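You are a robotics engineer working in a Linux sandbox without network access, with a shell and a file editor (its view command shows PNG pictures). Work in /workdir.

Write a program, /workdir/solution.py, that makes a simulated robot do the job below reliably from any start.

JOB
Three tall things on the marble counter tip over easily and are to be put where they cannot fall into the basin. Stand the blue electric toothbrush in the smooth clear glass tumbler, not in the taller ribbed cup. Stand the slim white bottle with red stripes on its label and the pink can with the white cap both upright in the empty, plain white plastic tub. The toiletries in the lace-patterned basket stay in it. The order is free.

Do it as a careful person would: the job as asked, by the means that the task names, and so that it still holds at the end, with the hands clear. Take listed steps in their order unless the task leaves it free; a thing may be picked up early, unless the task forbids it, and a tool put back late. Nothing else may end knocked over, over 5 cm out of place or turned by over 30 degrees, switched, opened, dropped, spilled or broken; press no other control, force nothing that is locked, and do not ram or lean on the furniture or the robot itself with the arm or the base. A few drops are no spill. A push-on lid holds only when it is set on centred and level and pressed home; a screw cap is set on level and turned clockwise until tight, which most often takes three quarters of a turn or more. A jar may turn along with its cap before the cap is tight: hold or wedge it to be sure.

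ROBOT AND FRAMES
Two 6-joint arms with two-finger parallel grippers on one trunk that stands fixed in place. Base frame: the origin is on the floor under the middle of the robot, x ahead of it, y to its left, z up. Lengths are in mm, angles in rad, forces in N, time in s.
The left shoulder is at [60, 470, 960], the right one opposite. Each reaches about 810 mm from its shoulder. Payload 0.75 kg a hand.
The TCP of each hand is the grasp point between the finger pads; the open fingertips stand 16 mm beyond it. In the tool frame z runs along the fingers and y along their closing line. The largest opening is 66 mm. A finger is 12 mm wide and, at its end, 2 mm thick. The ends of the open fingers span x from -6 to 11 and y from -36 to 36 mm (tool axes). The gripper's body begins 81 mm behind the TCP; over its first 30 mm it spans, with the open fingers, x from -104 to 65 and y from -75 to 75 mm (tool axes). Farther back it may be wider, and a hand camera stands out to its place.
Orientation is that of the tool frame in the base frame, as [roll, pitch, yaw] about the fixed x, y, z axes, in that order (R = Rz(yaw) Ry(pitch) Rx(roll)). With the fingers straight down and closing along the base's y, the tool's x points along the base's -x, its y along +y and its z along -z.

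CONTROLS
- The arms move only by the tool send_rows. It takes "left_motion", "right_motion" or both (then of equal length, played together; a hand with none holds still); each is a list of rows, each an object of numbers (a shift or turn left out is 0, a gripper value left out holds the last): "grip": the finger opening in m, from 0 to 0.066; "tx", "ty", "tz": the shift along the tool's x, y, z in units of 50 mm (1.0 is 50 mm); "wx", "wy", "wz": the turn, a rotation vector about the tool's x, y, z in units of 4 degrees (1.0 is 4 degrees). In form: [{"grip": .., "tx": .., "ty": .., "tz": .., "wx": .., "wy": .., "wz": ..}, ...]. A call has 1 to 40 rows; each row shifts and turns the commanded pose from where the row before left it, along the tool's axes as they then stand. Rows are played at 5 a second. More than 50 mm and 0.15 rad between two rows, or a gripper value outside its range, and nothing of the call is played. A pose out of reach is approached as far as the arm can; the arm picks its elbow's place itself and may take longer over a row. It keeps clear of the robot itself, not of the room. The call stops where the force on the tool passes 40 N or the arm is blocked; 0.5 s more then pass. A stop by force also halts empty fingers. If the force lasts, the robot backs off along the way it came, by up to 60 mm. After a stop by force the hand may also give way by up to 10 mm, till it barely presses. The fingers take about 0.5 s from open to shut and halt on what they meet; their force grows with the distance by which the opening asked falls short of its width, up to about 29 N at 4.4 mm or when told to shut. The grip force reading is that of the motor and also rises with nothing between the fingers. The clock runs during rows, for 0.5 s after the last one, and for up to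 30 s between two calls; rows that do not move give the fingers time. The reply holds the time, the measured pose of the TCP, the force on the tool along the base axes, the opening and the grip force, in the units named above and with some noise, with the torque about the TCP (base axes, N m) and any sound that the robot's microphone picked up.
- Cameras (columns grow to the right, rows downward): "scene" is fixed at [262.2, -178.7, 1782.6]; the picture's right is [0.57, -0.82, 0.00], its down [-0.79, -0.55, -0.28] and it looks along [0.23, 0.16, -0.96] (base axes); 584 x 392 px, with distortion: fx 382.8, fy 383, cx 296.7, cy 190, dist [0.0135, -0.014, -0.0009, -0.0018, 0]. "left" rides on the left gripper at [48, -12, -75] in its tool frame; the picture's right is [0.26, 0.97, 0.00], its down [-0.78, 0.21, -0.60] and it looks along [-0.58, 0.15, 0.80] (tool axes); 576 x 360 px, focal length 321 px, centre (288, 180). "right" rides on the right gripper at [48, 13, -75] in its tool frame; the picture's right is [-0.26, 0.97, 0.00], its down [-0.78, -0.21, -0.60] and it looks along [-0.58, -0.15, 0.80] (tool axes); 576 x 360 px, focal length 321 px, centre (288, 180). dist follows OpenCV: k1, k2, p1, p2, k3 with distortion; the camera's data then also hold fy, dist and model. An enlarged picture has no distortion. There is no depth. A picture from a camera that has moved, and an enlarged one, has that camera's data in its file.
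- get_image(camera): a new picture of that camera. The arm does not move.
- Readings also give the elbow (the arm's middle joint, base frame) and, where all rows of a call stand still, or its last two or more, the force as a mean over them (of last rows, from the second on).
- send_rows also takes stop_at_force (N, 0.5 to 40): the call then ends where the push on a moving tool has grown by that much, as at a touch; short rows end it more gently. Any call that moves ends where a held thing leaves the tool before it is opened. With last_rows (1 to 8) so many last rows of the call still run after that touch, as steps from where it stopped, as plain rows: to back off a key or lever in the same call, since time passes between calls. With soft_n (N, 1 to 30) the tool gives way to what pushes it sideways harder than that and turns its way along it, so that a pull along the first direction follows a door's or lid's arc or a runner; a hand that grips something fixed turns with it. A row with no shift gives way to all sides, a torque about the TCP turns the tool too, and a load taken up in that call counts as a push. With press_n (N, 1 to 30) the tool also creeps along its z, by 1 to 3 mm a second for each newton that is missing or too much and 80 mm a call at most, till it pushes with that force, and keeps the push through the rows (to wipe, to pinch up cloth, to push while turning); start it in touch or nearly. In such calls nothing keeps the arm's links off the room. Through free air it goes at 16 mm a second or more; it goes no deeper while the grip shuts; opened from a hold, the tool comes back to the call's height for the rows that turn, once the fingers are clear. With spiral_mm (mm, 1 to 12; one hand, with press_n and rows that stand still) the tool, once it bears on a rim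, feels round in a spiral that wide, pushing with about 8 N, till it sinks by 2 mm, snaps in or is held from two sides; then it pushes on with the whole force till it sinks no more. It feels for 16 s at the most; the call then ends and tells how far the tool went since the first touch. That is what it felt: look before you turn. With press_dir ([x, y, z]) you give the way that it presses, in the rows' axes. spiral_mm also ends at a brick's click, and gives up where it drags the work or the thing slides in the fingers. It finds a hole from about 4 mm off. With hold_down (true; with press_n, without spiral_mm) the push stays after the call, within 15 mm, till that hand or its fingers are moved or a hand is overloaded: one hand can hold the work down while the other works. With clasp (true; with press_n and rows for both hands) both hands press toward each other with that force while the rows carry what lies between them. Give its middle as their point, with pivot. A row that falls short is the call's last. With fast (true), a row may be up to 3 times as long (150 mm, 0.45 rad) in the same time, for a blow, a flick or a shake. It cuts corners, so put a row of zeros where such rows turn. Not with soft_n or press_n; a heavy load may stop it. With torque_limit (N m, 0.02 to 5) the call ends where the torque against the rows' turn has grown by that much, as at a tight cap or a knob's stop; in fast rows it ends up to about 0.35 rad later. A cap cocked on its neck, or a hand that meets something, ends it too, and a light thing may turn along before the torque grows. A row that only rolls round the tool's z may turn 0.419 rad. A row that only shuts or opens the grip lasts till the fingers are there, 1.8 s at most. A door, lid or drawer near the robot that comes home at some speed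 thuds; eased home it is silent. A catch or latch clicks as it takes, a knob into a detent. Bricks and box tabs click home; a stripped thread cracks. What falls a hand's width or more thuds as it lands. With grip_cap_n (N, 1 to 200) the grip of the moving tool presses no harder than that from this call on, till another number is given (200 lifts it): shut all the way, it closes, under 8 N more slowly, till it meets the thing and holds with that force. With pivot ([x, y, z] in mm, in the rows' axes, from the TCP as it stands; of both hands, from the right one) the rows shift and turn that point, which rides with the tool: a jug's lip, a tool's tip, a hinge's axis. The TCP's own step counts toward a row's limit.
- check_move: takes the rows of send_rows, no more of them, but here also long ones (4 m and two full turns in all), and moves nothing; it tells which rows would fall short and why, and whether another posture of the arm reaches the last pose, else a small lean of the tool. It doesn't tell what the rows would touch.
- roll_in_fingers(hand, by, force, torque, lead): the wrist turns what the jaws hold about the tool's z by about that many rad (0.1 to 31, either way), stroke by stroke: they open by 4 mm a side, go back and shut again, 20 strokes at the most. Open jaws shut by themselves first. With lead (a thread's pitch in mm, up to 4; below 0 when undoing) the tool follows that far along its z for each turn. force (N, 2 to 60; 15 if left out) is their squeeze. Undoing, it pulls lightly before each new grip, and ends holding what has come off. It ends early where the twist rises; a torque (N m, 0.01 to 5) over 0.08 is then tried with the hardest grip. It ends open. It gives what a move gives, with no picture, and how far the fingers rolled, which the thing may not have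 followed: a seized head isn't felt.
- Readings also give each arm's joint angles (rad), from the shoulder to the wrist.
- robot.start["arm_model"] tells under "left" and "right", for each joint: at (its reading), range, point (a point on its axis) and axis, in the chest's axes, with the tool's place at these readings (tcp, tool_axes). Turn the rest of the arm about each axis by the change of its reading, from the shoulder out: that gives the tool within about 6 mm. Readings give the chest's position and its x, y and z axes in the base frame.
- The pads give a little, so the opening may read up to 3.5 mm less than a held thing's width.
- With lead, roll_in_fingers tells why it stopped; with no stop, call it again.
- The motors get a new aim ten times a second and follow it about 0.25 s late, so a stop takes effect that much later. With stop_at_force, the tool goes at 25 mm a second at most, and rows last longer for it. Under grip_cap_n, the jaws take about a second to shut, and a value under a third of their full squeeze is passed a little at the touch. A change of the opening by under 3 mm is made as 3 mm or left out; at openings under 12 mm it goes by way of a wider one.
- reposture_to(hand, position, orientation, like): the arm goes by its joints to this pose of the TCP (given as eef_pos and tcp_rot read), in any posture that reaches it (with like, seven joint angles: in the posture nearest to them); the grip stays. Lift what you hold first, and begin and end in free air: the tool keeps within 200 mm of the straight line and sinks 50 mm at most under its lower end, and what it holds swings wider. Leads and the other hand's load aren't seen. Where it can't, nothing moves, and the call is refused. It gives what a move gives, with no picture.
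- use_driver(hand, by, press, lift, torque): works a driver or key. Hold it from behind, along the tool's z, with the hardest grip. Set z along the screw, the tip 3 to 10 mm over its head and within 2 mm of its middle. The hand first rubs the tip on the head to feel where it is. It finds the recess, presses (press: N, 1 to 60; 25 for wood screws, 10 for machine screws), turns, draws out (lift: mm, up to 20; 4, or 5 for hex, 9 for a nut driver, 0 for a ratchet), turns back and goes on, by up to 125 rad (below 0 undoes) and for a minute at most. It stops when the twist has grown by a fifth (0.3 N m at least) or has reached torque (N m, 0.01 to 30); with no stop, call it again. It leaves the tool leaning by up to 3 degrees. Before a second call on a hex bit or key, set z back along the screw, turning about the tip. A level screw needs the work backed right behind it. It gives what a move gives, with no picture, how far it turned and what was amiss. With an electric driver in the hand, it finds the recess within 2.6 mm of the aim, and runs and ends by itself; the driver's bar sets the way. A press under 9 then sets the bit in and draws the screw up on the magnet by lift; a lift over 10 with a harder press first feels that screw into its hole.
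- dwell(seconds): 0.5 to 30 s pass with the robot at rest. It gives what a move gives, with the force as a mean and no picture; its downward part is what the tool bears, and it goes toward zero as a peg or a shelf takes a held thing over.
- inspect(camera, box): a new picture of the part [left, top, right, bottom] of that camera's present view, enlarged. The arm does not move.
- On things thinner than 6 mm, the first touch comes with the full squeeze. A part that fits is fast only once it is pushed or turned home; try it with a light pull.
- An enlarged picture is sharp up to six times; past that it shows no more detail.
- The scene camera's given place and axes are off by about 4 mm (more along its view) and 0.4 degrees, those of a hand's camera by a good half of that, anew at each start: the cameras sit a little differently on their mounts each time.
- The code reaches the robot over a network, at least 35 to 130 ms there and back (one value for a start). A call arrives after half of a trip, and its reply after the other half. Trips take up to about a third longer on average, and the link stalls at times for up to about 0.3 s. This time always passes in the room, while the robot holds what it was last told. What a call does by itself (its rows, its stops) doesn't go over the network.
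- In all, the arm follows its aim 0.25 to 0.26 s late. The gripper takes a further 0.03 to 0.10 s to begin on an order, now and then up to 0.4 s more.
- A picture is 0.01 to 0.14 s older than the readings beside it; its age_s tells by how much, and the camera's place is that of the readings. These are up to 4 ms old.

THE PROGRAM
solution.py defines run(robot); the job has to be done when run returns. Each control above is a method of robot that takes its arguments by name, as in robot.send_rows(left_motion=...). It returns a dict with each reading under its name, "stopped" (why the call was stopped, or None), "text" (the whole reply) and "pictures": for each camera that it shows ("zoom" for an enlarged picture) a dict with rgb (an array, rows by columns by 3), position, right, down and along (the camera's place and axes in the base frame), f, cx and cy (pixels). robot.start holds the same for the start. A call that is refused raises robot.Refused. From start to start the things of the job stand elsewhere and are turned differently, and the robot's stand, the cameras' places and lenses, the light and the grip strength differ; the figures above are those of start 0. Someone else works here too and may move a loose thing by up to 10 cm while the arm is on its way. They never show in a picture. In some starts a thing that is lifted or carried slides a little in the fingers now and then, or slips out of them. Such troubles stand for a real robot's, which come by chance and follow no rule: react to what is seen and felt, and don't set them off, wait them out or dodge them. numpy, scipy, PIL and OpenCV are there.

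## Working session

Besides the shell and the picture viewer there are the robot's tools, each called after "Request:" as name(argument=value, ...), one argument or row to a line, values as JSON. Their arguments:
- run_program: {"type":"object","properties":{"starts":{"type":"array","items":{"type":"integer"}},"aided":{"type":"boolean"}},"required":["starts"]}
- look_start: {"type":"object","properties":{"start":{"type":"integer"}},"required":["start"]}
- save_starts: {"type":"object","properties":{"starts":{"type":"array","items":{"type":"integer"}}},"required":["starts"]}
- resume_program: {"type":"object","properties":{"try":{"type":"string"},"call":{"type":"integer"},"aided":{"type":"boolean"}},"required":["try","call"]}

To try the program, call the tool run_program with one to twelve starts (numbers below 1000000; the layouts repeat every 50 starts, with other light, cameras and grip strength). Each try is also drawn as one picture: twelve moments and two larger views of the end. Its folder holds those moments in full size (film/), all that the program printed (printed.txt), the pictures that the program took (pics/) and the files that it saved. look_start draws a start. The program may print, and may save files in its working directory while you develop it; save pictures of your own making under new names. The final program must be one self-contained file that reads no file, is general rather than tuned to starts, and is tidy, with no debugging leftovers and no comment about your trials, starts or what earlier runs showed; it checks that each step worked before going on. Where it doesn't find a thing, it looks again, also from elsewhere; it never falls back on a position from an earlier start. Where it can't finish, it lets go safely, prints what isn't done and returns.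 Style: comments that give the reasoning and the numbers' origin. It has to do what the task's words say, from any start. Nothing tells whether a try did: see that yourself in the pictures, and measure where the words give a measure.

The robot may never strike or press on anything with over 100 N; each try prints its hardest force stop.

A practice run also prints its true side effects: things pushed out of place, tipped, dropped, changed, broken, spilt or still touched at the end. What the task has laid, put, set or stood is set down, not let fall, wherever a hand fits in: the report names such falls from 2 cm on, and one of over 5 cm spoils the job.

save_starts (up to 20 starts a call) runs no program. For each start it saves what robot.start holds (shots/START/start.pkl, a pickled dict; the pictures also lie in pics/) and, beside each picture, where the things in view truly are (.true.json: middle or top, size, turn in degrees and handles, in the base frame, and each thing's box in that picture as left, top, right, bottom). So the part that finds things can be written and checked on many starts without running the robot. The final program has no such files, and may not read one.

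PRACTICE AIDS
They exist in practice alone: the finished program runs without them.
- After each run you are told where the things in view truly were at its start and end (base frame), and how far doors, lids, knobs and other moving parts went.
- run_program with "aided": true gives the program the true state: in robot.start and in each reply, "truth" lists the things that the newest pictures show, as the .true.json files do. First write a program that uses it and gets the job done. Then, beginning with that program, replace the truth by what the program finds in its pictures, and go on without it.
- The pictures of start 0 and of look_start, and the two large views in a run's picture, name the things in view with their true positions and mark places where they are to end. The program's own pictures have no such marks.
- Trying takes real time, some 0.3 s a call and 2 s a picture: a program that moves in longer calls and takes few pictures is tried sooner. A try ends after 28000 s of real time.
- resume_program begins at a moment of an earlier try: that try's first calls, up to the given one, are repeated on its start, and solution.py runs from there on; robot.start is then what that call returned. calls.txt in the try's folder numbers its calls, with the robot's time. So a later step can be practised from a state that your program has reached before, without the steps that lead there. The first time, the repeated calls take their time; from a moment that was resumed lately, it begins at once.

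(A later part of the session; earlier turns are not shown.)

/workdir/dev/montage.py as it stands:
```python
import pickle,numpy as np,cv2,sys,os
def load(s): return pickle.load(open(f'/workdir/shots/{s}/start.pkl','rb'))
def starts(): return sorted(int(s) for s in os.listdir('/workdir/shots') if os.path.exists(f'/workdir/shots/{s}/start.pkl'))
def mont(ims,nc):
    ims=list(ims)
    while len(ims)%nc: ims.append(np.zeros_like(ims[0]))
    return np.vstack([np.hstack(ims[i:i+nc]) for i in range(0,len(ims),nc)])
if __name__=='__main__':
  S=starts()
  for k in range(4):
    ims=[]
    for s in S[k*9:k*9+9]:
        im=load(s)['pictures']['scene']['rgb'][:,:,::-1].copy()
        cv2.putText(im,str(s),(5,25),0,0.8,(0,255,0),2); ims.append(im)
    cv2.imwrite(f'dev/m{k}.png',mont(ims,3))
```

```bash
cd /workdir; cat src/g_fit.py src/h_hand.py src/i_scene.py
```

```text
# ---------------------------------------------------------------------------
# Fitting shapes to a picture. A shape is drawn for many guesses at once, as
# strokes, which should lie on edges, and patches, which should show a colour.
# ---------------------------------------------------------------------------

class Lathe:
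    """How a round thing looks. Angles round its axis count from the camera's side."""

    def __init__(self, name):
        profile = PROFILE[name]
        knots = np.vstack([(0, 0), profile, (profile[-1, 0], 0)]).astype(float)
        sides = np.diff(knots, axis=0)
        self.knots = knots[:-1]
        self.normals = unit(sides[:, ::-1] * [-1, 1]) + [0, 1e-9]  # (along, outward)
        # Either half of the outline climbs each band of the profile at the angle where
        # that turns away from the camera, and runs round the knots from band to band.
        # A stroke's end is (height, radius, band, other band, share of the other's angle).
        strokes, patches = [], []
        for band, (knot, side) in enumerate(zip(knots, sides)):
            length = np.linalg.norm(side)
            turn = np.linalg.det(self.normals[[band, band - 1]])
            if band and turn > 0:
                cuts = np.linspace(0, 1, 2 + int(knot[1] / 4 * min(1, 2 * turn)))
                strokes += [[(*knot, band - 1, band, t) for t in pair]
                            for pair in zip(cuts, cuts[1:])]
            if side[0] > 0:
                cuts = np.linspace(0, 1, 2 + int(length / 7))
                strokes += [[(*(knot + t * side), band, band, 0) for t in pair]
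                            for pair in zip(cuts, cuts[1:])]
            count = 1 + int(length / 18)
            for t in (np.arange(count) + 0.5) / count if band else ():
                height, radius = knot + t * side
                patches += [(height, radius, band, share, length / count)
                            for share in (-0.7, -0.24, 0.24, 0.7)]
        weights = [1.0] * len(strokes)
        for height, weight in SEAMS[name]:
            # The angle of band 0, the foot's underside, stands for 0 here. A seam round
            # the very top runs the other way, as it encloses the bright top face.
            band = np.searchsorted(profile[:, 0], height)
            cuts = np.linspace(0, 1, 6)[::1 if height == length_of(name) else -1]
            strokes += [[(height, radius_at(name, height), 0, band, t) for t in pair]
                        for pair in zip(cuts, cuts[1:])]
            weights += [weight] * 5
        self.stroke_table, self.weights = np.array(strokes), np.array(weights)
        self.patch_table = np.array(patches)
        tops, colours = map(np.array, zip(*PAINT[name]))
        self.stroke_colours = colours[np.searchsorted(tops, self.stroke_table[:, 0, 0])]
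        self.patch_colours = colours[np.searchsorted(tops, self.patch_table[:, 0])]
        self.plain = self.patch_table[:, 0] > PLAIN_FROM[name]

    def seen_from(self, eye, foot, axis):
        """The things' own axes, the eye in them, and the angle where each band turns away."""
        along = ((eye - foot) * axis).sum(-1, keepdims=True)
        toward = eye - foot - along * axis
        apart = np.linalg.norm(toward, axis=-1, keepdims=True) + 1e-6
        frame = np.stack([axis, toward / apart, np.cross(axis, toward) / apart], 1)
        slope = self.normals[:, 0] / self.normals[:, 1]
        cone = self.knots[:, 1] - slope * (along - self.knots[:, 0])
        limits = np.arccos(np.clip(cone / apart, -1, 1))
        limits[:, 0] = 0
        return frame, along, apart, limits

    @staticmethod
    def points(foot, frame, height, radius, angle):
        local = np.stack([np.broadcast_to(height, angle.shape), radius * np.cos(angle),
                          radius * np.sin(angle)], -1)
        return foot[:, None] + local @ frame

    def strokes(self, eye, foot, axis):
        frame, along, _, limits = self.seen_from(eye, foot, axis)
        height, radius, first, second, share = self.stroke_table.reshape(-1, 5).T
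        angle = limits[:, first.astype(int)] * (1 - share) + limits[:, second.astype(int)] * share
        # A band that faces the camera all round, or nowhere, has no outline.
        shown = (first != second) | ((angle > 0) & (angle < np.pi))
        # Except from well above, a seam round the very top is the outline itself.
        shown &= (first > 0) | (height < self.knots[-1, 0]) | (along > height + 200)
        right, left = (self.points(foot, frame, height, radius, s * angle) for s in (1, -1))
        starts = np.hstack([right[:, ::2], left[:, 1::2]])
        ends = np.hstack([right[:, 1::2], left[:, ::2]])
        weights = np.tile(shown[:, ::2] * self.weights, 2)
        return starts, ends, weights, np.tile(self.stroke_colours, 2)

    def patches(self, eye, foot, axis):
        frame, along, apart, limits = self.seen_from(eye, foot, axis)
        height, radius, band, share, length = self.patch_table.T
        limit, normal = limits[:, band.astype(int)], self.normals[band.astype(int)]
        angle = limit * share
        facing = normal[:, 0] * (along - height) + normal[:, 1] * (apart * np.cos(angle) - radius)
        area = np.maximum(facing, 0) * length * radius * limit
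        area /= area.sum(-1, keepdims=True) + 1e-9
        return self.points(foot, frame, height, radius, angle), area, self.patch_colours


LATHES = {name: Lathe(name) for name in PROFILE}


def pick(found, colours):
    return found[:, np.arange(len(colours)), colours]


class Judge:
    """Tells how well shapes fit a picture, forgiving about blur pixels of misfit.

    The last four are numbers or maps over the picture: how much an edge, a white
    and a blue pixel count there, and whether the view is free.
    """

    def __init__(self, view, blur, edge=1.0, white=1.0, blue=1.0, seen=1.0):
        self.view, self.blur = view, blur
        inside = np.pad(np.ones(view.size[::-1] - 12, np.float32), 6)  # the border is no edge
        ones = np.ones_like(inside)
        self.edges = np.dstack([view.blurred_edges(blur) * (ones * edge)[..., None], inside * seen])
        colours = view.colours * np.dstack([ones * white, ones, ones * blue, ones])
        self.colours = cv2.GaussianBlur(colours, (0, 0), blur)
        # Seen at a grazing angle, as along an outline, pink and blue turn pale.
        self.rims = np.maximum(self.colours, self.colours[..., :1] * np.float32([1, 0.6, 0.6, 0]))

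    def outline(self, starts, ends, weight, colours, doubt=60):
        """How much of the strokes lies on edges and parts their colour from another.

        Strokes run anticlockwise round their colour. doubt pixels of them are taken to
        fail, so that no short piece wins by chance. Also gives the share in sight.
        """
        a, b = self.view.project(starts), self.view.project(ends)
        dx, dy = np.moveaxis(b - a, -1, 0)
        length = np.hypot(dx, dy) + 1e-6
        middle, outward = (a + b) / 2, np.stack([-dy, dx], -1) / length[..., None]
        found = sample(self.edges, middle)
        edge = ((dy * dy - dx * dx) * found[..., 0] - 2 * dx * dy * found[..., 1]) / length ** 2
        near = 1.5 + self.blur
        inner, outer, beyond = (pick(sample(self.rims, middle + d * outward), colours)
                                for d in (-near, near, near + 6))
        # White in shade may be duller than what is round it. Pink and blue must not go on
        # beyond, else a highlight within them would pass for their outline.
        step = np.where(np.equal(colours, WHITE), np.maximum(inner - outer, 0),
                        inner - np.maximum(outer, beyond))
        length = length * weight + 1e-9
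        seen = length * found[..., 2]
        matched = (seen * (np.minimum(edge, 1) + 0.7 * step)).sum(-1)
        return matched / (seen.sum(-1) + doubt), seen.sum(-1) / length.sum(-1)

    def paint(self, points, area, colours):
        """How much of what is in sight of the patches shows their colours."""
        pixels = self.view.project(points)
        area = area * sample(self.edges, pixels)[..., 2]
        return (area * pick(sample(self.colours, pixels), colours)).sum(-1) / (area.sum(-1) + 0.1)

    def clutter(self, points, area):
        """How full of edges the picture is at those of the patches that are in sight."""
        pixels = self.view.project(points)
        area = area * sample(self.edges, pixels)[..., 2]
        return (area * sample(self.view.busy, pixels)).sum(-1) / (area.sum(-1) + 0.01)


def in_parts(score, guesses):
    return np.concatenate([score(guesses[i:i + 2000]) for i in range(0, len(guesses), 2000)])


def best_apart(guesses, scores, apart, count):
    """The best guesses, each differing from all better ones by more than apart."""
    order = np.argsort(-scores)[:4000]
    picks = []
    while len(order) and len(picks) < count:
        picks.append(guesses[order[0]])
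        order = order[(np.abs(guesses[order] - picks[-1]) > apart).any(-1)]
    return np.array(picks)


def climb(score, guesses, spread, rounds):
    """Improves each guess by random tries; gives them and their scores, best first.

    The cloud of tries takes on the shape of its best ones, and so follows ridges.
    """
    rng = np.random.default_rng(0)
    count, size = guesses.shape
    cloud = np.tile(np.diag(np.square(spread, dtype=float)), (count, 1, 1))
    for _ in range(rounds):
        steps = rng.standard_normal((count, 64, size)) @ np.linalg.cholesky(cloud).swapaxes(1, 2)
        steps[:, 0] = 0
        scores = score((guesses[:, None] + steps).reshape(-1, size)).reshape(count, -1)
        elite = np.take_along_axis(steps, np.argsort(-scores)[:, :8, None], 1)
        guesses = guesses + np.average(elite, 1, 0.7 ** np.arange(8))
        cloud = 0.45 * cloud + 0.55 * elite.swapaxes(1, 2) @ elite / 8
    scores = score(guesses)
    return guesses[np.argsort(-scores)], -np.sort(-scores)


# ---------------------------------------------------------------------------
# Seeing a thing between the fingers
# ---------------------------------------------------------------------------

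def locate_close(view, guess, reach, lean):
    """Fits a thing near to a guess in a hand's picture; gives it and the fit's quality.

    reach is how far to search sideways, along the thing and away from the camera.
    The result is as the arm's readings have it, so that their errors cancel.
    """
    lathe, height = LATHES[guess.name], GRIP_HEIGHT[guess.name]
    centre = guess.at(height)
    away = unit(centre - view.position)
    sideways = unit(np.cross(guess.axis, away))
    moves = np.array([sideways, guess.axis, away])
    leans = np.array([sideways, np.cross(sideways, guess.axis)])

    def place(g):
        axis = unit(guess.axis + g[:, 3:] @ leans)
        return centre + g[:, :3] @ moves - height * axis, axis

    def scorer(blur):
        judge = Judge(view, blur, white=0.25)  # the tiles and the basket are white too

        def score(g):
            foot, axis = place(g)
            points, area, _ = lathe.patches(view.position, foot, axis)
            return (judge.outline(*lathe.strokes(view.position, foot, axis), doubt=250)[0]
                    - 0.7 * judge.clutter(points, area * lathe.plain)
                    - 0.02 * ((g / [*reach, lean, lean / 2]) ** 2).sum(-1))
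        return score

    # Each step moves the outline by 5 to 7 pixels.
    steps = np.array([0.022, 0.022, 0.075, 0, 0]) * np.linalg.norm(centre - view.position) + [0, 0, 0, 0.05, 0.03]
    guesses = grid(*[step * np.arange(-int(r / step), int(r / step) + 1)
                     for r, step in zip([*reach, lean, 0], steps)])
    rough = scorer(4.0)
    guesses = best_apart(guesses, in_parts(rough, guesses), 1.5 * steps, 12)
    guesses, _ = climb(scorer(2.5), guesses, steps / 2, 5)
    guesses, scores = climb(scorer(0.8), guesses[:4], steps / 4, 14)
    foot, axis = place(guesses[:1])
    return Thing(guess.name, foot[0], axis[0]), scores[0]



# ---------------------------------------------------------------------------
# Finding the room and the things in the scene camera's picture
# ---------------------------------------------------------------------------

def rounded_box(half, corner, count):
    """Points round a rectangle with round corners, anticlockwise; the last is the first."""
    angles = np.radians(np.arange(16) // 4 * 90 + np.arange(16) % 4 * 30)
    signs = np.repeat([(1, 1), (-1, 1), (-1, -1), (1, -1)], 4, 0)
    knots = signs * (np.asarray(half) - corner) + corner * heading(angles)[:, :2]
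    knots = np.vstack([knots, knots[:1]])
    way = np.concatenate([[0], np.cumsum(np.linalg.norm(np.diff(knots, axis=0), axis=1))])
    return np.column_stack([np.interp(np.linspace(0, way[-1], count), way, c) for c in knots.T])


RING = heading(np.linspace(0, 2 * np.pi, 48, endpoint=False))
LIP = rounded_box(TUB_HALF, TUB_CORNER, 60)
INNER_LIP = rounded_box(TUB_HALF - 7.5, TUB_CORNER - 6, 60)


def at_height(spots, height):
    return np.pad(spots[..., :2], [(0, 0)] * (spots.ndim - 1) + [(0, 1)],
                  constant_values=COUNTER + height)


def placed(outline, spots, height):
    """An outline (k, 2) set at each (x, y, yaw), at a height over the counter."""
    along, across = heading(spots[:, 2:3]), heading(spots[:, 2:3] + np.pi / 2)
    return at_height(spots[:, None], height) + outline[:, :1] * along + outline[:, 1:] * across


def rim_of(vessel):
    outline = (LIP + INNER_LIP) / 2 if vessel.name == "tub" else GLASS_RADIUS * RING[:, :2]
    return placed(outline, np.array([[*vessel.foot[:2], vessel.yaw]]), RIM[vessel.name])


def prism_points(solid):
    x, y, top, hx, hy, yaw, radius, wall = solid
    ring = rounded_box(np.array([hx, hy]) + radius + wall, radius + wall, 60)
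    return np.vstack([placed(ring, np.array([[x, y, yaw]]), h) for h in (0, top - COUNTER)])


def band_points(thing):
    """Points round each band of a tall thing."""
    across = np.linalg.svd(thing.axis[None])[2][1:]
    rings = [thing.at(h) + (r + 2) * RING[::3, :2] @ across for h, r in PROFILE[thing.name]]
    return [np.array(pair) for pair in zip(rings, rings[1:])]


def hull_mask(view, bodies):
    """1 where the picture shows any of the bodies, each given by points round it."""
    mask = np.zeros(view.rgb.shape[:2], np.float32)
    for points in bodies:
        pixels = np.clip(view.project(points.reshape(-1, 3)), -9999, 9999).astype(np.int32)
        cv2.fillConvexPoly(mask, cv2.convexHull(pixels), 1)
    return mask


def sphere_mask(view, centres, radii):
    mask = np.zeros(view.rgb.shape[:2], np.float32)
    sizes = radii * view.f / np.linalg.norm(centres - view.position, axis=-1)
    for pixel, size in zip(view.project(centres).clip(-9999, 9999).astype(int), sizes):
        cv2.circle(mask, tuple(map(int, pixel)), int(size), 1, -1)
    return mask


def marble_depth(points, shift):
    """How far points lie inside the marble's edges."""
    points = points[..., :2] - shift
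    p = points[..., None, :] - MARBLE_EDGE[:-1]
    side = np.diff(MARBLE_EDGE, axis=0)
    share = np.clip((p * side).sum(-1) / (side * side).sum(-1), 0, 1)
    to_edge = np.linalg.norm(p - share[..., None] * side, axis=-1).min(-1)
    front = np.interp(points[..., 1], *MARBLE_EDGE[:1:-1, ::-1].T)
    inside = (points[..., 0] > front) & (points < MARBLE_EDGE[1]).all(-1)
    to_basin = (np.linalg.norm((points - BASIN) / BASIN_HALF, axis=-1) - 1) * BASIN_HALF.mean()
    return np.minimum(np.where(inside, to_edge, -to_edge), to_basin)


def free_places(shift, margin):
    """Points on the marble, 10 mm apart, and at least margin from the fixtures."""
    places = grid(np.arange(250, 840, 10), np.arange(-450, 320, 10), [COUNTER]) + [*shift, 0]
    clear = gap_to(fixtures(shift), places[:, None] + (margin + 1) * UP, 0) > margin
    return places[clear & (marble_depth(places, shift) > 0)]


def find_shift(view):
    """The room's shift against the robot: that which lays the marble's edges on theirs."""
    points = grid(np.arange(220, 870, 7), np.arange(-480, 345, 7), [COUNTER])
    depth = marble_depth(points, 0)
    points, sign = points[np.abs(depth) < 14], np.sign(depth[np.abs(depth) < 14])
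    marble = cv2.GaussianBlur(view.marble, (0, 0), 2) - np.float32(0.5)

    def score(shifts):
        return sample(marble, view.project(at_height(points[:, :2] + shifts[:, None], 0))) @ sign

    shifts = grid(np.arange(-80, 81, 8), np.arange(-200, 201, 8))
    return climb(score, best_apart(shifts, score(shifts), 20, 3), [4, 4], 5)[0][0]


def find_tub(view, places, seen):
    """The tub near one of the places, and its score: a white lip with two edges."""
    inside = np.vstack([LIP[::2] * 0.95, LIP[::4] * 0.6])

    def scorer(blur):
        judge = Judge(view, blur, seen=seen)

        def score(spots):
            total = 0.4 * judge.paint(placed(inside, spots, RIM["tub"]), 1 / len(inside),
                                      [WHITE] * len(inside))
            for ring, colour, weight in ((LIP, WHITE, 0.5), (INNER_LIP, BARE, 0.3)):
                points = placed(ring, spots, RIM["tub"])
                fit, sight = judge.outline(points[:, :-1], points[:, 1:], 1, [colour] * 59, 200)
                total += weight * fit
            return total * sight ** 0.2
        return score

    pixels = view.pixels_per_mm(places.mean(0))
    spots = np.vstack([places * [1, 1, 0] + yaw * UP for yaw in np.radians(np.arange(0, 180, 12))])
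    spots = best_apart(spots, in_parts(scorer(5 * pixels), spots), [15, 15, 0.4], 8)
    spots, _ = climb(scorer(2 * pixels), spots, [4, 4, 0.08], 5)
    spots, scores = climb(scorer(0.8), spots[:3], [1.5, 1.5, 0.02], 8)
    return Thing("tub", at_height(spots[0], 0), UP, spots[0, 2]), scores[0]


def find_glass(view, places, seen):
    """The tumbler near one of the places, and its score: its rim is a thin dark ring.

    The ribbed cup's rim is not dark, nor is it of this size.
    """
    light = np.log(view.rgb[..., 0].astype(np.float32) + 16)  # the marble is lightest in red
    image = np.dstack([cv2.GaussianBlur(light, (0, 0), 0.8), np.ones_like(light) * seen])

    def score(spots):
        middle = at_height(spots[:, None], RIM["glass"])
        inner, ring, outer = (sample(image, view.project(middle + (GLASS_RADIUS + d) * RING))
                              for d in (-3.5, 0, 3.5))
        darker = np.clip((np.minimum(inner, outer) - ring)[..., 0] / 0.25, -1, 1)
        return (darker * ring[..., 1]).sum(-1) / (ring[..., 1].sum(-1) + 12)

    # The ring is 3 mm wide, so the search goes in steps of 2.5.
    spots = (places[:, None, :2] + grid(*[np.arange(-3.75, 4, 2.5)] * 2)).reshape(-1, 2)
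    spots, scores = climb(score, best_apart(spots, in_parts(score, spots), 10, 3), [1, 1], 5)
    return Thing("glass", at_height(spots[0], 0), UP), scores[0]


def behind_tub(tub, eye, points):
    """Whether the tub's wall is in the way: the sight line crosses it once below the lip."""
    share = np.maximum(COUNTER + RIM["tub"] - points[..., 2:], 0) / (eye[2] - points[..., 2:])
    inside, over = ((np.abs(in_tub_axes(tub, p)) < TUB_HALF).all(-1)
                    for p in (points, points + share * (eye - points)))
    return inside != over


def footing(spots, things):
    """The points under the spots on which a thing would stand: counter or vessel's floor."""
    feet = at_height(spots, 0)
    for name in FLOOR.keys() & things.keys():
        feet[..., 2] += FLOOR[name] * is_in(feet, things[name])
    return feet


def backdrop(view, shift, tub):
    """How much an edge, a white and a blue pixel tell of a tall thing, over the picture."""
    edge = view.project(at_height(MARBLE_EDGE + shift, 0)).astype(np.int32)
    marble = cv2.fillPoly(np.zeros_like(view.marble), [edge], 1)
    basin = hull_mask(view, [at_height(RING[:, :2] * BASIN_HALF + BASIN + shift, 0)])
    clutter = hull_mask(view, map(prism_points, fixtures(shift, walls=False)))
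    white = (0.4 + 0.6 * marble * (1 - basin)) * (1 - 0.8 * clutter)
    if tub:
        # Inside it, only the caps are as bright as its lip.
        light = cv2.GaussianBlur(view.rgb[..., 1].astype(np.float32), (0, 0), 0.8)
        lip = float(np.quantile(sample(light, view.project(rim_of(tub))), 0.8)) + 1
        inside = hull_mask(view, map(prism_points, solids_of(tub)))
        white = np.where(inside, ramp(light / lip, 0.5, 0.95), white)
    return 1 - 0.6 * clutter, white, 1 - clutter  # the basket holds blue things too


def shape_fit(judge, name, foot, axis, tub):
    """Scores guesses at a tall thing in the scene; also gives the share in sight."""
    lathe, eye = LATHES[name], judge.view.position
    starts, ends, weight, colours = lathe.strokes(eye, foot, axis)
    points, area, paints = lathe.patches(eye, foot, axis)
    area = area * np.isin(paints, (PINK, BLUE))  # not white, which glare on the marble is too
    if tub:
        weight = weight * ~behind_tub(tub, eye, starts)
        area = area * ~behind_tub(tub, eye, points)
    outline, sight = judge.outline(starts, ends, weight, colours)
    # Little of the colour shows from straight above, but nothing else has any of it.
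    paint = np.interp(judge.paint(points, area, paints), (0.01, 0.06, 1), (0, 0.17, 0.45))
    return (outline + paint) * np.sqrt(sight), sight


def find_standing(judges, name, places, things, last):
    """The likeliest place of an upright thing, and its score. last is where it was."""
    def scorer(judge):
        def score(spots):
            feet = footing(spots, things)
            fit, sight = shape_fit(judge, name, feet, np.tile(UP, (len(feet), 1)), things.get("tub"))
            if last is None:
                return fit
            # Where it was, less proof will do, and none if that place is hidden.
            apart = np.linalg.norm(spots - last.foot[:2], axis=-1)
            return fit + (0.12 + 0.25 * (1 - sight)) * ramp(apart, 25, 10) - 1e-4 * apart.clip(0, 25)
        return score

    rough, fine = map(scorer, judges)
    spots = (places[:, None, :2] + grid([-2.5, 2.5], [-2.5, 2.5])).reshape(-1, 2)
    spots, scores = climb(fine, best_apart(spots, in_parts(rough, spots), 7, 24), [2, 2], 6)
    return Thing(name, footing(spots[0], things), UP), scores[0]


FINDERS = {"tub": find_tub, "glass": find_glass}
# Scores that pass, about midway between the things' own and the best of anything else.
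ENOUGH = {"tub": 0.42, "glass": 0.32, "brush": 0.3, "bottle": 0.3, "can": 0.36}


def find_things(view, shift, known, seen=1.0):
    """The things that the picture shows where seen is 1. known is where they were."""
    things = {}
    for name, finder in FINDERS.items():
        thing, score = finder(view, free_places(shift, 30), seen)
        note(name, score, thing)
        if score > ENOUGH[name]:
            things[name] = thing
    weights = backdrop(view, shift, things.get("tub"))
    places = free_places(shift, 10)
    blurs = 2 * view.pixels_per_mm(places.mean(0)), 0.8
    # From above, one white cap is much like another: the surest thing is taken first,
    # and its part of the picture is then left out for the others.
    while names := [name for name in PROFILE if name not in things]:
        judges = [Judge(view, blur, *weights, seen) for blur in blurs]
        found = [find_standing(judges, name, places, things, known.get(name)) for name in names]
        thing, score = max(found, key=lambda pair: pair[1] / ENOUGH[pair[0].name])
        note(thing.name, score, thing)
        if score < ENOUGH[thing.name]:
            break
        things[thing.name] = thing
        seen = seen * (1 - hull_mask(view, band_points(thing)))
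    return things
def note(*a): pass
```

```bash
cd /workdir; cat dev/aided1.py; cat dev/logs.py; cat dev/lib.py; cat dev/thand.py; ls runs; ls runs/008_start* | head -30
```

```text
import pickle
NAMES={'electric toothbrush':'brush','colour developer bottle':'bottle','hair mousse can':'can','white plastic tub':'tub','tooth glass':'glass'}
DYS={(436, -54): 0.0, (475, -22): 0.0, (443, -32): 0.0, (479, -26): 0.0, (454, -75): -50.0, (459, -9): 0.0, (463, 38): 50.0, (440, 22): 0, (510, 14): 0, (510, -33): 0, (469, -150): -100.0, (466, -88): -50.0, (441, -115): -50.0, (488, 52): 50, (500, -20): 0, (500, 18): 0, (478, 17): 50.0, (452, -39): 0.0, (482, -105): -100.0, (488, 74): 50.0, (513, 62): 50, (488, -16): 0.0, (508, -64): -50, (437, -78): -50.0, (488, 23): 50, (524, 14): 0, (480, 74): 100.0, (530, -81): -50, (464, -67): 0.0, (537, -148): -100, (500, 30): 50.0, (486, -22): 0.0, (445, -27): 0.0, (474, -14): 0, (515, -17): 0.0}
class Rec:
    def __init__(s,r): s.r=r; s.start=r.start; s.Refused=r.Refused; s.T={}; s.log=[]; s.note(r.start)
    def note(s,rep):
        s.now={}; s.t=rep.get('t')
        for x in rep.get('truth') or []:
            if x['name']=='tooth glass' and 'top' in x: x={**x,'centre':[*x['top'][:2],941.],'foot_top_z':[x['top'][2]-12,987.],'tilt':0}
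            if 'foot_top_z' in x: s.T[NAMES.get(x['name'],x['name'])]=x; s.now[NAMES.get(x['name'],x['name'])]=x
    def __getattr__(s,n):
        def f(**k):
            rep=getattr(s.r,n)(**k); s.note(rep)
            if rep.get('stopped'): print('   STOP',rep['stopped'])
            for l in rep['text'].split('\n'):
                if 'sound' in l or 'reach' in l or 'heard' in l: print('   TXT',l)
            return rep
        return f
import builtins
OUT=[]
def print(*a): OUT.append(' '.join(map(str,a)))
def run(robot):
    robot=Rec(robot); log=[]
    arms={s:Arm(robot,s) for s in SIDE}
    def keep(tag,view,arm=None,name=None):
        log.append(dict(tag=tag,name=name,view=dict(view.__dict__),truth={k:dict(v) for k,v in robot.T.items()},now=list(robot.now),side=arm and arm.side,poses={s:a.pose.copy() for s,a in arms.items()},width=arm and arm.width))
    def hand(tag,arm,name):
        keep(tag,View(robot.get_image(camera=arm.side)['pictures'][arm.side]),arm,name); show(tag,arm,name)
    def show(tag,arm,name):
        x=robot.now.get(name)
        print(f'  {tag:8s} t {robot.t} pose {arm.pose[:3].round(1)} {np.degrees(arm.pose[3:]).round(1)} aim-pose {(arm.aim-arm.pose)[:3].round(1)} w {arm.width} F {arm.force}',x and (x['centre'],x['tilt'],x['foot_top_z']))
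    def things():
        o={}
        for k in NAMES.values():
            x=robot.T[k]; o[k]=Thing(k,np.array([*x['centre'][:2],x['foot_top_z'][0]]),UP,np.radians(x['yaw']) if k=='tub' else 0.)
        return o
    def survey():
        keep('survey',enlarge(robot,[330,-420,895],[800,420,1115],2))
    for s,a in arms.items():
        up=a.aim.copy(); up[0]-=70; up[2]=max(up[2],1130); up[4]=1.4
        a.go(up,FREE); a.go(PARK[s],FREE)
    survey()
    dy=None
    for k in ('hair gel tube','hair wax tin','deodorant stick','lace pattern basket'):
        if k in robot.T: dy=robot.T[k]['centre'][1]-{'hair gel tube':64,'hair wax tin':-105,'deodorant stick':143,'lace pattern basket':142}[k]
    if dy is None:
        B={(489,-97):0}
        dy=DYS.get(tuple(int(v) for v in robot.T['tub']['centre'][:2]),0); print('dy by table',dy)
    room=fixtures([0,dy]); todo=list(HOME)
    try:
      while todo:
        th=things(); j=plan(todo,room,th)[0]; a=arms[j.side]; n=j.name; h=HOME[n]
        print(n,j.side,j.take[:3],np.degrees(j.take[3:]).round(),j.put[:3].round(1),np.degrees(j.put[3:]).round())
        pre=backed_off(j.take,STAND_OFF)
        a.follow(route(a.side,a.aim,pre,gather(room,th))[0],FREE)
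        hand('pre',a,n); keep('pre_scene',enlarge(robot,[330,-350,895],[780,350,1115]),a,n)
        def moved(skip=None):
            t2=things(); m={k:(t2[k].foot-th[k].foot) for k in th if k!=skip and np.linalg.norm(t2[k].foot-th[k].foot)>8}
            if m: print('MOVED',m)
            return m
        if moved():
            a.follow(route(a.side,a.aim,PARK[a.side],gather(room,things()))[0],FREE); survey(); continue
        a.step_to(backed_off(j.take,42)); hand('mid',a,n)
        if moved():
            a.step_to(pre); a.follow(route(a.side,a.aim,PARK[a.side],gather(room,things()))[0],FREE); survey(); continue
        a.step_to(backed_off(j.take,16)); show('16',a,n); a.step_to(j.take); hand('at',a,n)
        if moved():
            a.step_to(pre); a.follow(route(a.side,a.aim,PARK[a.side],gather(room,things()))[0],FREE); survey(); continue
        a.grip(np.linspace(a.width,0,8),8); z0=a.pose[2]; show('shut',a,n)
        a.go(raised(a.side,a.aim,LIFT+10)); hand('lift',a,n); moved(n)
        R=axes_of(j.take); held=Thing(n,R.T@(-GRIP_HEIGHT[n]*UP),R.T@UP); rise=RIM[h]-FLOOR[h]+HOVER
        j.put[2]=z0+FLOOR[h]
        hov=shifted(j.put,rise*UP)
        cut=a.follow(route(a.side,a.aim,hov,gather(room,th,[n]),a.width,load_spheres(held),False)[0],CARRY); show('arrive',a,n)
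        hand('hover',a,n); keep('hover_scene',enlarge(robot,j.put[:3]-[130,130,170],j.put[:3]+[130,130,110]),a,n); show('hover',a,n)
        if cut or a.width<4:
            print('LOST',cut); a.grip(OPEN); a.follow(route(a.side,a.aim,PARK[a.side],gather(room,th,[n]))[0],FREE); survey(); print(robot.T[n])
            if robot.T[n]['tilt']>10: todo.remove(n)
            continue
        m=moved(n)
        if h in m:
            j.put[:2]+=m[h][:2]; a.step_to(shifted(j.put,rise*UP))
        for d in (rise-12,rise-45,22,9,2):
            a.step_to(shifted(j.put,d*UP)); show(f'd{d:.0f}',a,n)
        for i in range(2):
            a.shift(-4*UP); show('down',a,n)
        hand('down',a,n); moved(n)
        a.grip(np.linspace(a.width,release_width(n),4)); show('open',a,n)
        a.shift(-way_in(j.put)*STAND_OFF+8*UP); hand('back',a,n)
        todo.remove(n)
        a.follow(route(a.side,a.aim,PARK[a.side],gather(room,things()))[0],FREE,grip=OPEN); survey(); moved(n)
    finally:
        pickle.dump(log,open('log.pkl','wb'))
        open('trace.txt','w').write('\n'.join(OUT)); builtins.print([l[:120] for l in OUT if any(w in l for w in ('MOVED','LOST','STOP','TXT'))]); print('END',{k:(robot.T[k]['centre'],robot.T[k]['tilt']) for k in NAMES.values()})
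from lib import *; loadlib('abcdefghi',globals())
import pickle,glob,os
from montage import mont
def mk(d):
    v=View.__new__(View); v.__dict__.update(d); return v
def loadlog(path): 
    L=pickle.load(open(path+'/log.pkl','rb'))
    for e in L: e['view']=mk(e['view']); e['run']=path.split('/')[-1].replace('start','')
    return L
def paths(pat='00[678]'): return [p for p in sorted(glob.glob(f'/workdir/runs/{pat}_*')) if os.path.exists(p+'/log.pkl') and os.path.getsize(p+'/log.pkl')>5e6]
def entries(tags,names=None,pat='00[678]'):
    for p in paths(pat):
        for e in loadlog(p):
            if e['tag'] in tags and (names is None or e['name'] in names): yield e
def fitto(rgb,w,h,txt=''):
    k=min(w/rgb.shape[1],h/rgb.shape[0]); x=cv2.resize(rgb[:,:,::-1],None,fx=k,fy=k,interpolation=cv2.INTER_AREA if k<1 else cv2.INTER_CUBIC)
    im=np.zeros((h,w,3),np.uint8); im[:x.shape[0],:x.shape[1]]=x[:h,:w]; cv2.putText(im,txt,(3,15),0,0.5,(0,255,0),1); return im
import glob
def src(parts): return ''.join(open(f).read() for f in sorted(glob.glob('/workdir/src/[a-z]_*.py')) if f.split('/')[-1][0] in parts)
def loadlib(parts,g): exec(compile(src(parts),'lib','exec'),g)
from logs import *
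import time,sys
def overlay(v,t,im=None,col=(0,255,0)):
    im=v.rgb.copy() if im is None else im
    a,b,w,_=LATHES[t.name].strokes(v.position,t.foot[None],t.axis[None])
    for p,q,k in zip(v.project(a[0]),v.project(b[0]),w[0]):
        if k and abs(p).max()<5000: cv2.line(im,tuple((p*8).astype(int)),tuple((q*8).astype(int)),col,1,cv2.LINE_AA,3)
    return im
if __name__=='__main__':
    n=sys.argv[1]; ims=[]; res=[]
    for e in entries(['pre','mid','at'],[n]):
        T=e['truth'][n]; g=Thing(n,np.array([*T['centre'][:2],895.]),UP); t0=time.time()
        t,q=locate_close(e['view'],g,(33,15,25),0.12); y=e['poses'][e['side']][3]; B=np.array([heading(y),heading(y+np.pi/2),UP])
        d=B@(t.at(GRIP_HEIGHT[n])-g.at(GRIP_HEIGHT[n])); l=np.degrees(B@t.axis)[:2]
        print(('\n'+e['run'].ljust(7)) if e['tag']=='pre' else '|','q%.2f'%q,'%4.0f%4.0f%4.0f'%tuple(d),' l%5.1f%5.1f'%tuple(l),end='')
        res.append((e['tag'],e['run'],e['view'],t,q))
        if e['tag']=='pre': ims.append(fitto(np.ascontiguousarray(overlay(e['view'],t)[::-1,::-1][100:,130:450]),320,260,e['run']))
    print(time.time()-t0)
    cv2.imwrite(f'h_{n}.png',mont(ims[:20],5))
def closeup(e,t,w=400,h=560):
    v=e['view']; n=t.name
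    big=mk({**{k:v.__dict__[k] for k in ('position','axes')},'rgb':cv2.resize(v.rgb,None,fx=2,fy=2,interpolation=cv2.INTER_CUBIC),'f':v.f*2,'centre':v.centre*2+.5})
    im=overlay(big,t); c=int(np.clip(big.project(t.at(GRIP_HEIGHT[n]))[0]-w//2,0,1152-w))
    return np.ascontiguousarray(im[:h,c:c+w][::-1,::-1,::-1])
003_start0
004_start22
005_start0
006_start0
007_start1
007_start10
007_start15
007_start18
007_start2
007_start3
007_start4
007_start5
007_start6
007_start7
007_start8
007_start9
008_start10
008_start11
008_start12
008_start13
008_start14
008_start15
008_start16
008_start17
008_start2
008_start7
008_start8
008_start9
runs/008_start10:
calls.txt
film
film.png
log.pkl
pics
printed.txt
solution.py
trace.txt

runs/008_start11:
calls.txt
film
film.png
log.pkl
pics
printed.txt
solution.py
trace.txt

runs/008_start12:
calls.txt
film
film.png
log.pkl
pics
printed.txt
solution.py
trace.txt
```

```bash
cd /workdir; cat runs/008_start10/trace.txt | cut -c1-220; cat runs/008_start10/printed.txt | cut -c1-400; head -20 runs/008_start10/calls.txt; du -sh runs; df -h /workdir /tmp
```

```text
can right [ 715. -178. 1045.] [-7. 12.  0.] [ 482.4 -181.7 1049. ] [-7. 12.  0.]
  pre      t None pose [ 639.6 -167.3 1063.3] [-7.2 12.8  0.3] aim-pose [  1.4  -1.  -10.5] w 66.0 F [-15.9 -12.   -0.8] ([715.0, -178.0, 985.0], 0, [895.0, 1075.0])
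  mid      t None pose [ 673.3 -171.4 1049. ] [-7.5 11.7 -0.1] aim-pose [  1.7  -2.1 -10.1] w 66.0 F [-18.7 -13.1  -0.8] ([715.0, -178.0, 985.0], 0, [895.0, 1075.0])
  16       t 20.9 pose [ 699.7 -176.4 1046.7] [-7.5 11.8 -0.1] aim-pose [  1.3  -1.6 -10.1] w 66.0 F [-20.7 -13.3  -0.1] ([715.0, -178.0, 985.0], 0, [895.0, 1075.0])
  at       t None pose [ 715.7 -178.4 1044.5] [-7.6 12.2  0.2] aim-pose [ 0.6 -1.2 -9.6] w 66.0 F [-22.6 -14.4  -0.4] ([715.0, -178.0, 985.0], 0, [895.0, 1075.0])
  shut     t 24.7 pose [ 716.7 -178.9 1044.3] [-7.6 12.1  0.3] aim-pose [-0.4 -0.7 -9.4] w 44.2 F [-14.9 -11.2   1. ] ([715.0, -173.0, 986.0], 3, [895.0, 1078.0])
  lift     t None pose [ 716.1 -178.9 1047.5] [-7.7 14.  -1.2] aim-pose [-4.3 -3.8 22.4] w 44.2 F [-5.6 -4.9 -9.2] ([713.0, -174.0, 989.0], 5, [897.0, 1081.0])
  arrive   t 30.6 pose [ 486.1 -178.4 1147. ] [-7.2 13.1 -0.1] aim-pose [-3.7 -3.3 -2.7] w 44.2 F [7.2 7.2 1.6] ([484.0, -173.0, 1089.0], 3, [998.0, 1181.0])
  hover    t None pose [ 486.1 -178.4 1147. ] [-7.2 13.1 -0.1] aim-pose [-3.7 -3.3 -2.7] w 44.2 F [7.2 7.2 1.6] ([484.0, -173.0, 1089.0], 3, [998.0, 1181.0])
  hover    t None pose [ 486.1 -178.4 1147. ] [-7.2 13.1 -0.1] aim-pose [-3.7 -3.3 -2.7] w 44.2 F [7.2 7.2 1.6] ([484.0, -173.0, 1089.0], 3, [998.0, 1181.0])
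  d84      t 32.3 pose [ 481.7 -182.1 1132. ] [-7.9 12.2 -0. ] aim-pose [-2.9 -3.  -2.4] w 44.2 F [6.2 7.8 1.4] ([481.0, -176.0, 1074.0], 3, [982.0, 1166.0])
  d51      t 34.1 pose [ 479.5 -185.  1111.1] [-7.6 11.1  1. ] aim-pose [  0.    0.3 -14.2] w 44.2 F [0.  1.3 3.1] ([480.0, -178.0, 1053.0], 3, [961.0, 1145.0])
  d22      t 36.0 pose [ 482.1 -180.  1070.1] [-7.3 11.7  0.4] aim-pose [  0.4  -1.5 -14. ] w 44.2 F [-0.8  1.5  4.3] ([482.0, -174.0, 1012.0], 3, [920.0, 1103.0])
  d9       t 37.4 pose [ 482.6 -180.7 1057. ] [-7.5 12.   0. ] aim-pose [  0.2  -2.5 -13.7] w 44.2 F [-0.7  1.7  4. ] ([482.0, -175.0, 998.0], 3, [907.0, 1090.0])
  d2       t 38.6 pose [ 482.9 -182.  1050.4] [-7.5 12.  -0. ] aim-pose [ -0.2  -2.2 -13.8] w 44.2 F [-1.5  2.2  3.7] ([482.0, -176.0, 992.0], 3, [900.0, 1083.0])
  down     t 39.7 pose [ 482.6 -182.2 1048.9] [-7.3 11.8  0.1] aim-pose [  0.1  -2.  -16.3] w 44.2 F [0.7 2.5 6.1] ([482.0, -176.0, 990.0], 3, [898.0, 1082.0])
  down     t 40.9 pose [ 482.5 -182.2 1048.8] [-7.2 11.4  0.1] aim-pose [  0.2  -2.  -20.2] w 44.2 F [0.4 1.9 7. ] ([482.0, -176.0, 990.0], 3, [898.0, 1082.0])
  down     t None pose [ 482.5 -182.2 1048.8] [-7.2 11.4  0.1] aim-pose [  0.2  -2.  -20.2] w 44.2 F [0.4 1.9 7. ] ([482.0, -176.0, 990.0], 3, [898.0, 1082.0])
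  open     t 42.5 pose [ 482.3 -183.1 1044.9] [-7.4 11.8 -0.5] aim-pose [  0.4  -1.1 -16.3] w 65.6 F [ 0.1 -0.9  5.5] ([483.0, -181.0, 989.0], 0, [899.0, 1079.0])
  back     t None pose [ 411.1 -169.3 1046.3] [-7.6 12.3 -1.9] aim-pose [-2.4 -5.2 -1.9] w 65.6 F [ 8.3 14.1 -3.4] ([483.0, -181.0, 989.0], 0, [899.0, 1079.0])
brush right [ 464. -299. 1055.] [60. 30.  0.] [ 586. -276. 1067.] [60. 30.  0.]
  pre      t None pose [ 425.8 -359.8 1088.3] [60.1 29.7  0.1] aim-pose [  2.   -1.9 -13.9] w 65.6 F [-2.6  0.9  3. ] ([464.0, -299.0, 1002.0], 0, [895.0, 1110.0])
  mid      t None pose [ 444.2 -337.7 1067. ] [59.9 29.5 -0.3] aim-pose [  1.5   1.6 -15. ] w 65.6 F [ 0.5 -2.3  5.6] ([464.0, -299.0, 1002.0], 0, [895.0, 1110.0])
  16       t 57.0 pose [ 453.3 -311.5 1054.2] [60.3 30.3  0.5] aim-pose [  4.5   0.7 -10.1] w 65.6 F [-11.9  -2.4  -2.3] ([464.0, -299.0, 1002.0], 0, [895.0, 1110.0])
  at       t None pose [ 465.  -298.5 1055.6] [60.3 30.1  0.7] aim-pose [  3.5   0.2 -10.7] w 65.6 F [-12.5  -2.1  -2.7] ([464.0, -299.0, 1002.0], 0, [895.0, 1110.0])
  shut     t 61.3 pose [ 466.4 -298.4 1055.8] [60.  30.1  0.3] aim-pose [  2.1   0.1 -10.9] w 13.9 F [-10.9  -0.6   0.6] ([462.0, -298.0, 1003.0], 1, [895.0, 1111.0])
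  lift     t None pose [ 469.2 -298.2 1073.4] [61.1 31.3  2.3] aim-pose [-0.7 -0.1  6.5] w 13.9 F [  3.2   1.5 -11.4] ([464.0, -299.0, 1020.0], 1, [913.0, 1128.0])
  arrive   t 66.4 pose [ 584.8 -279.  1177.2] [60.8 30.1  1.1] aim-pose [ 1.2  3.  -7.4] w 13.9 F [-16.7  -1.7  -8. ] ([583.0, -278.0, 1125.0], 1, [1017.0, 1232.0])
  hover    t None pose [ 584.8 -279.  1177.2] [60.8 30.1  1.1] aim-pose [ 1.2  3.  -7.4] w 13.9 F [-16.7  -1.7  -8. ] ([584.0, -278.0, 1125.0], 1, [1017.0, 1233.0])
  hover    t None pose [ 584.8 -279.  1177.2] [60.8 30.1  1.1] aim-pose [ 1.2  3.  -7.4] w 13.9 F [-16.7  -1.7  -8. ] ([584.0, -278.0, 1125.0], 1, [1017.0, 1233.0])
  d90      t 68.2 pose [ 589.6 -276.1 1153.1] [59.8 30.4  0.1] aim-pose [-2.4  3.1 -2.7] w 13.9 F [11.3 -0.3  6.2] ([588.0, -276.0, 1100.0], 1, [992.0, 1208.0])
  d57      t 69.9 pose [ 588.8 -273.8 1114.8] [60.3 30.8  0.8] aim-pose [-5.2  0.9  7.3] w 13.9 F [19.1 -0.2  3.5] ([586.0, -273.0, 1062.0], 1, [954.0, 1170.0])
  d22      t 71.5 pose [ 586.2 -272.6 1088. ] [60.6 29.8  0.2] aim-pose [-5.4 -2.5  9.1] w 13.9 F [20.8  3.   0.9] ([583.0, -272.0, 1035.0], 1, [927.0, 1143.0])
  d9       t 72.9 pose [ 584.3 -276.5 1076.3] [60.6 29.8  0.2] aim-pose [-3.7 -2.   9.6] w 13.9 F [20.3  2.7  0.8] ([581.0, -275.0, 1023.0], 1, [915.0, 1131.0])
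  d2       t 74.0 pose [ 586.3 -279.  1072.1] [59.2 30.  -0.4] aim-pose [-4.   1.   7.3] w 13.9 F [18.1  0.5  0.1] ([584.0, -278.0, 1019.0], 2, [911.0, 1127.0])
  down     t 75.2 pose [ 585.3 -279.  1067.8] [59.3 30.1 -0.5] aim-pose [-3.   1.   7.6] w 13.9 F [19.8  0.4  0.2] ([582.0, -278.0, 1015.0], 2, [907.0, 1123.0])
  down     t 76.3 pose [ 585.8 -278.5 1067.7] [59.1 29.7 -0.8] aim-pose [-3.5  0.5  3.7] w 13.9 F [20.2  0.4  1.9] ([583.0, -278.0, 1015.0], 2, [907.0, 1123.0])
  down     t None pose [ 585.8 -278.5 1067.7] [59.1 29.7 -0.8] aim-pose [-3.5  0.5  3.7] w 13.9 F [20.2  0.4  1.9] ([583.0, -278.0, 1015.0], 2, [907.0, 1123.0])
  open     t 77.8 pose [ 586.2 -278.7 1067.1] [58.9 29.7 -0.7] aim-pose [-3.9  0.7  4.3] w 66.0 F [12.3  0.2 -1.8] ([587.0, -279.0, 1014.0], 0, [907.0, 1122.0])
  back     t None pose [ 551.1 -339.2 1095.2] [59.  29.6 -0.5] aim-pose [-5.  -1.5  3.6] w 66.0 F [19.1  0.7  1.4] ([587.0, -279.0, 1014.0], 0, [907.0, 1122.0])
bottle left [ 536.  133. 1023.] [22. 18.  0.] [ 457.5 -119.8 1027. ] [-38.  18.   0.]
  pre      t None pose [ 464.2  106.4 1038.4] [22.4 18.5  0.2] aim-pose [ 3.4 -1.7 -3.7] w 66.0 F [-7.7 15.6 -1.2] ([536.0, 133.0, 966.0], 0, [895.0, 1037.0])
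  mid      t None pose [ 497.2  117.  1029.8] [22.9 17.8  0. ] aim-pose [ 3.8 -1.6 -3.9] w 66.0 F [-10.   14.2  -0.7] ([536.0, 133.0, 966.0], 0, [895.0, 1037.0])
  16       t 92.5 pose [ 522.   127.9 1025.6] [22.3 18.1 -0.1] aim-pose [ 3.2 -2.6 -4. ] w 66.0 F [-11.4  14.3  -0.2] ([536.0, 133.0, 966.0], 0, [895.0, 1037.0])
  at       t None pose [ 536.1  132.1 1022.6] [22.3 18.1 -0.1] aim-pose [ 3.1 -1.7 -3.6] w 66.0 F [-12.4  14.8  -0.8] ([536.0, 133.0, 966.0], 0, [895.0, 1037.0])
  shut     t 96.6 pose [ 537.8  131.1 1023.3] [22.3 17.8 -0.2] aim-pose [ 1.4 -0.7 -4.3] w 20.7 F [-3.5  4.2  2.9] ([537.0, 129.0, 966.0], 1, [895.0, 1038.0])
  lift     t None pose [ 538.9  129.5 1037.8] [22.9 18.2  2. ] aim-pose [ 0.3  0.9 16.2] w 20.7 F [-1.4  4.5 -7.6] ([537.0, 130.0, 981.0], 3, [908.0, 1053.0])
  arrive   t 103.7 pose [ 457.8 -117.2 1122.1] [-37.4  18.6   0.4] aim-pose [-0.3 -2.6  1.2] w 20.4 F [-10.9  25.1  -8.5] ([457.0, -113.0, 1059.0], 3, [987.0, 1132.0])
  hover    t None pose [ 457.8 -117.2 1122.1] [-37.4  18.6   0.4] aim-pose [-0.3 -2.6  1.2] w 20.4 F [-10.9  25.1  -8.5] ([457.0, -113.0, 1059.0], 3, [987.0, 1132.0])
  hover    t None pose [ 457.8 -117.2 1122.1] [-37.4  18.6   0.4] aim-pose [-0.3 -2.6  1.2] w 20.4 F [-10.9  25.1  -8.5] ([457.0, -113.0, 1059.0], 3, [987.0, 1132.0])
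  d84      t 105.2 pose [ 458.2 -119.8 1116.2] [-37.5  18.   -0.2] aim-pose [-0.9 -2.6 -3.7] w 20.4 F [ 2.2 -3.7  5.4] ([458.0, -117.0, 1053.0], 2, [981.0, 1125.0])
  d51      t 107.1 pose [ 458.5 -119.9 1071.5] [-37.2  18.4   0.1] aim-pose [-1.9 -2.5  3.1] w 20.4 F [ 3.9 -9.8  2.4] ([458.0, -117.0, 1009.0], 3, [937.0, 1082.0])
  d22      t 108.9 pose [ 457.7 -119.3 1051.7] [-37.4  17.7  -0. ] aim-pose [-2.1 -3.   0.7] w 20.4 F [ 3.7 -7.6  2.5] ([458.0, -117.0, 990.0], 2, [918.0, 1062.0])
  d9       t 110.3 pose [ 457.7 -119.1 1043.3] [-37.4  17.1  -0.2] aim-pose [-2.3 -3.7 -6.3] w 20.4 F [-0.1 -1.9  4.2] ([458.0, -118.0, 982.0], 2, [910.0, 1054.0])
  d2       t 111.6 pose [ 457.6 -120.  1031.7] [-37.5  17.9   0.1] aim-pose [-2.3 -3.5 -8.7] w 20.4 F [ 1.2 -1.5  5.6] ([458.0, -118.0, 971.0], 2, [899.0, 1043.0])
  down     t 112.8 pose [ 457.5 -120.4 1031.5] [-37.6  17.6   0.2] aim-pose [ -2.2  -3.1 -12.5] w 20.4 F [ 2.9 -6.   5.7] ([458.0, -118.0, 971.0], 2, [899.0, 1042.0])
  down     t 114.0 pose [ 457.5 -120.9 1031.1] [-37.7  17.    0.2] aim-pose [ -2.2  -2.6 -16.1] w 20.4 F [  4.4 -11.    7.9] ([458.0, -119.0, 970.0], 2, [899.0, 1042.0])
  down     t None pose [ 457.5 -120.9 1031.1] [-37.7  17.    0.2] aim-pose [ -2.2  -2.6 -16.1] w 20.4 F [  4.4 -11.    7.9] ([458.0, -119.0, 970.0], 2, [899.0, 1042.0])
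  open     t 117.0 pose [ 457.8 -120.8 1031.5] [-37.7  16.8   0.3] aim-pose [ -2.5  -2.7 -16.5] w 57.5 F [ 1.9 -3.4 -0.1] ([460.0, -116.0, 970.0], 0, [899.0, 1041.0])
  back     t None pose [ 399.   -79.1 1018.3] [-37.7  19.9   1.1] aim-pose [-2.5  0.7 16.4] w 57.5 F [  9.6 -17.2  -3.2] ([460.0, -116.0, 970.0], 0, [899.0, 1041.0])
[]
1 1.6 s send_rows
2 4.1 s send_rows
3 5.7 s send_rows
4 11.1 s send_rows
5 11.1 s inspect
6 11.2 s inspect
7 11.2 s inspect
8 11.3 s inspect
9 17.2 s send_rows
10 17.3 s get_image
11 17.3 s inspect
12 19.3 s send_rows
13 19.3 s get_image
14 20.9 s send_rows
15 22.3 s send_rows
16 22.3 s get_image
17 24.7 s send_rows
18 26.4 s send_rows
19 26.5 s get_image
20 30.6 s send_rows
954M	runs
Filesystem      Size  Used Avail Use% Mounted on
/dev/vda        252G  3.0G   79G   4% /
/dev/vda        252G  3.0G   79G   4% /
```

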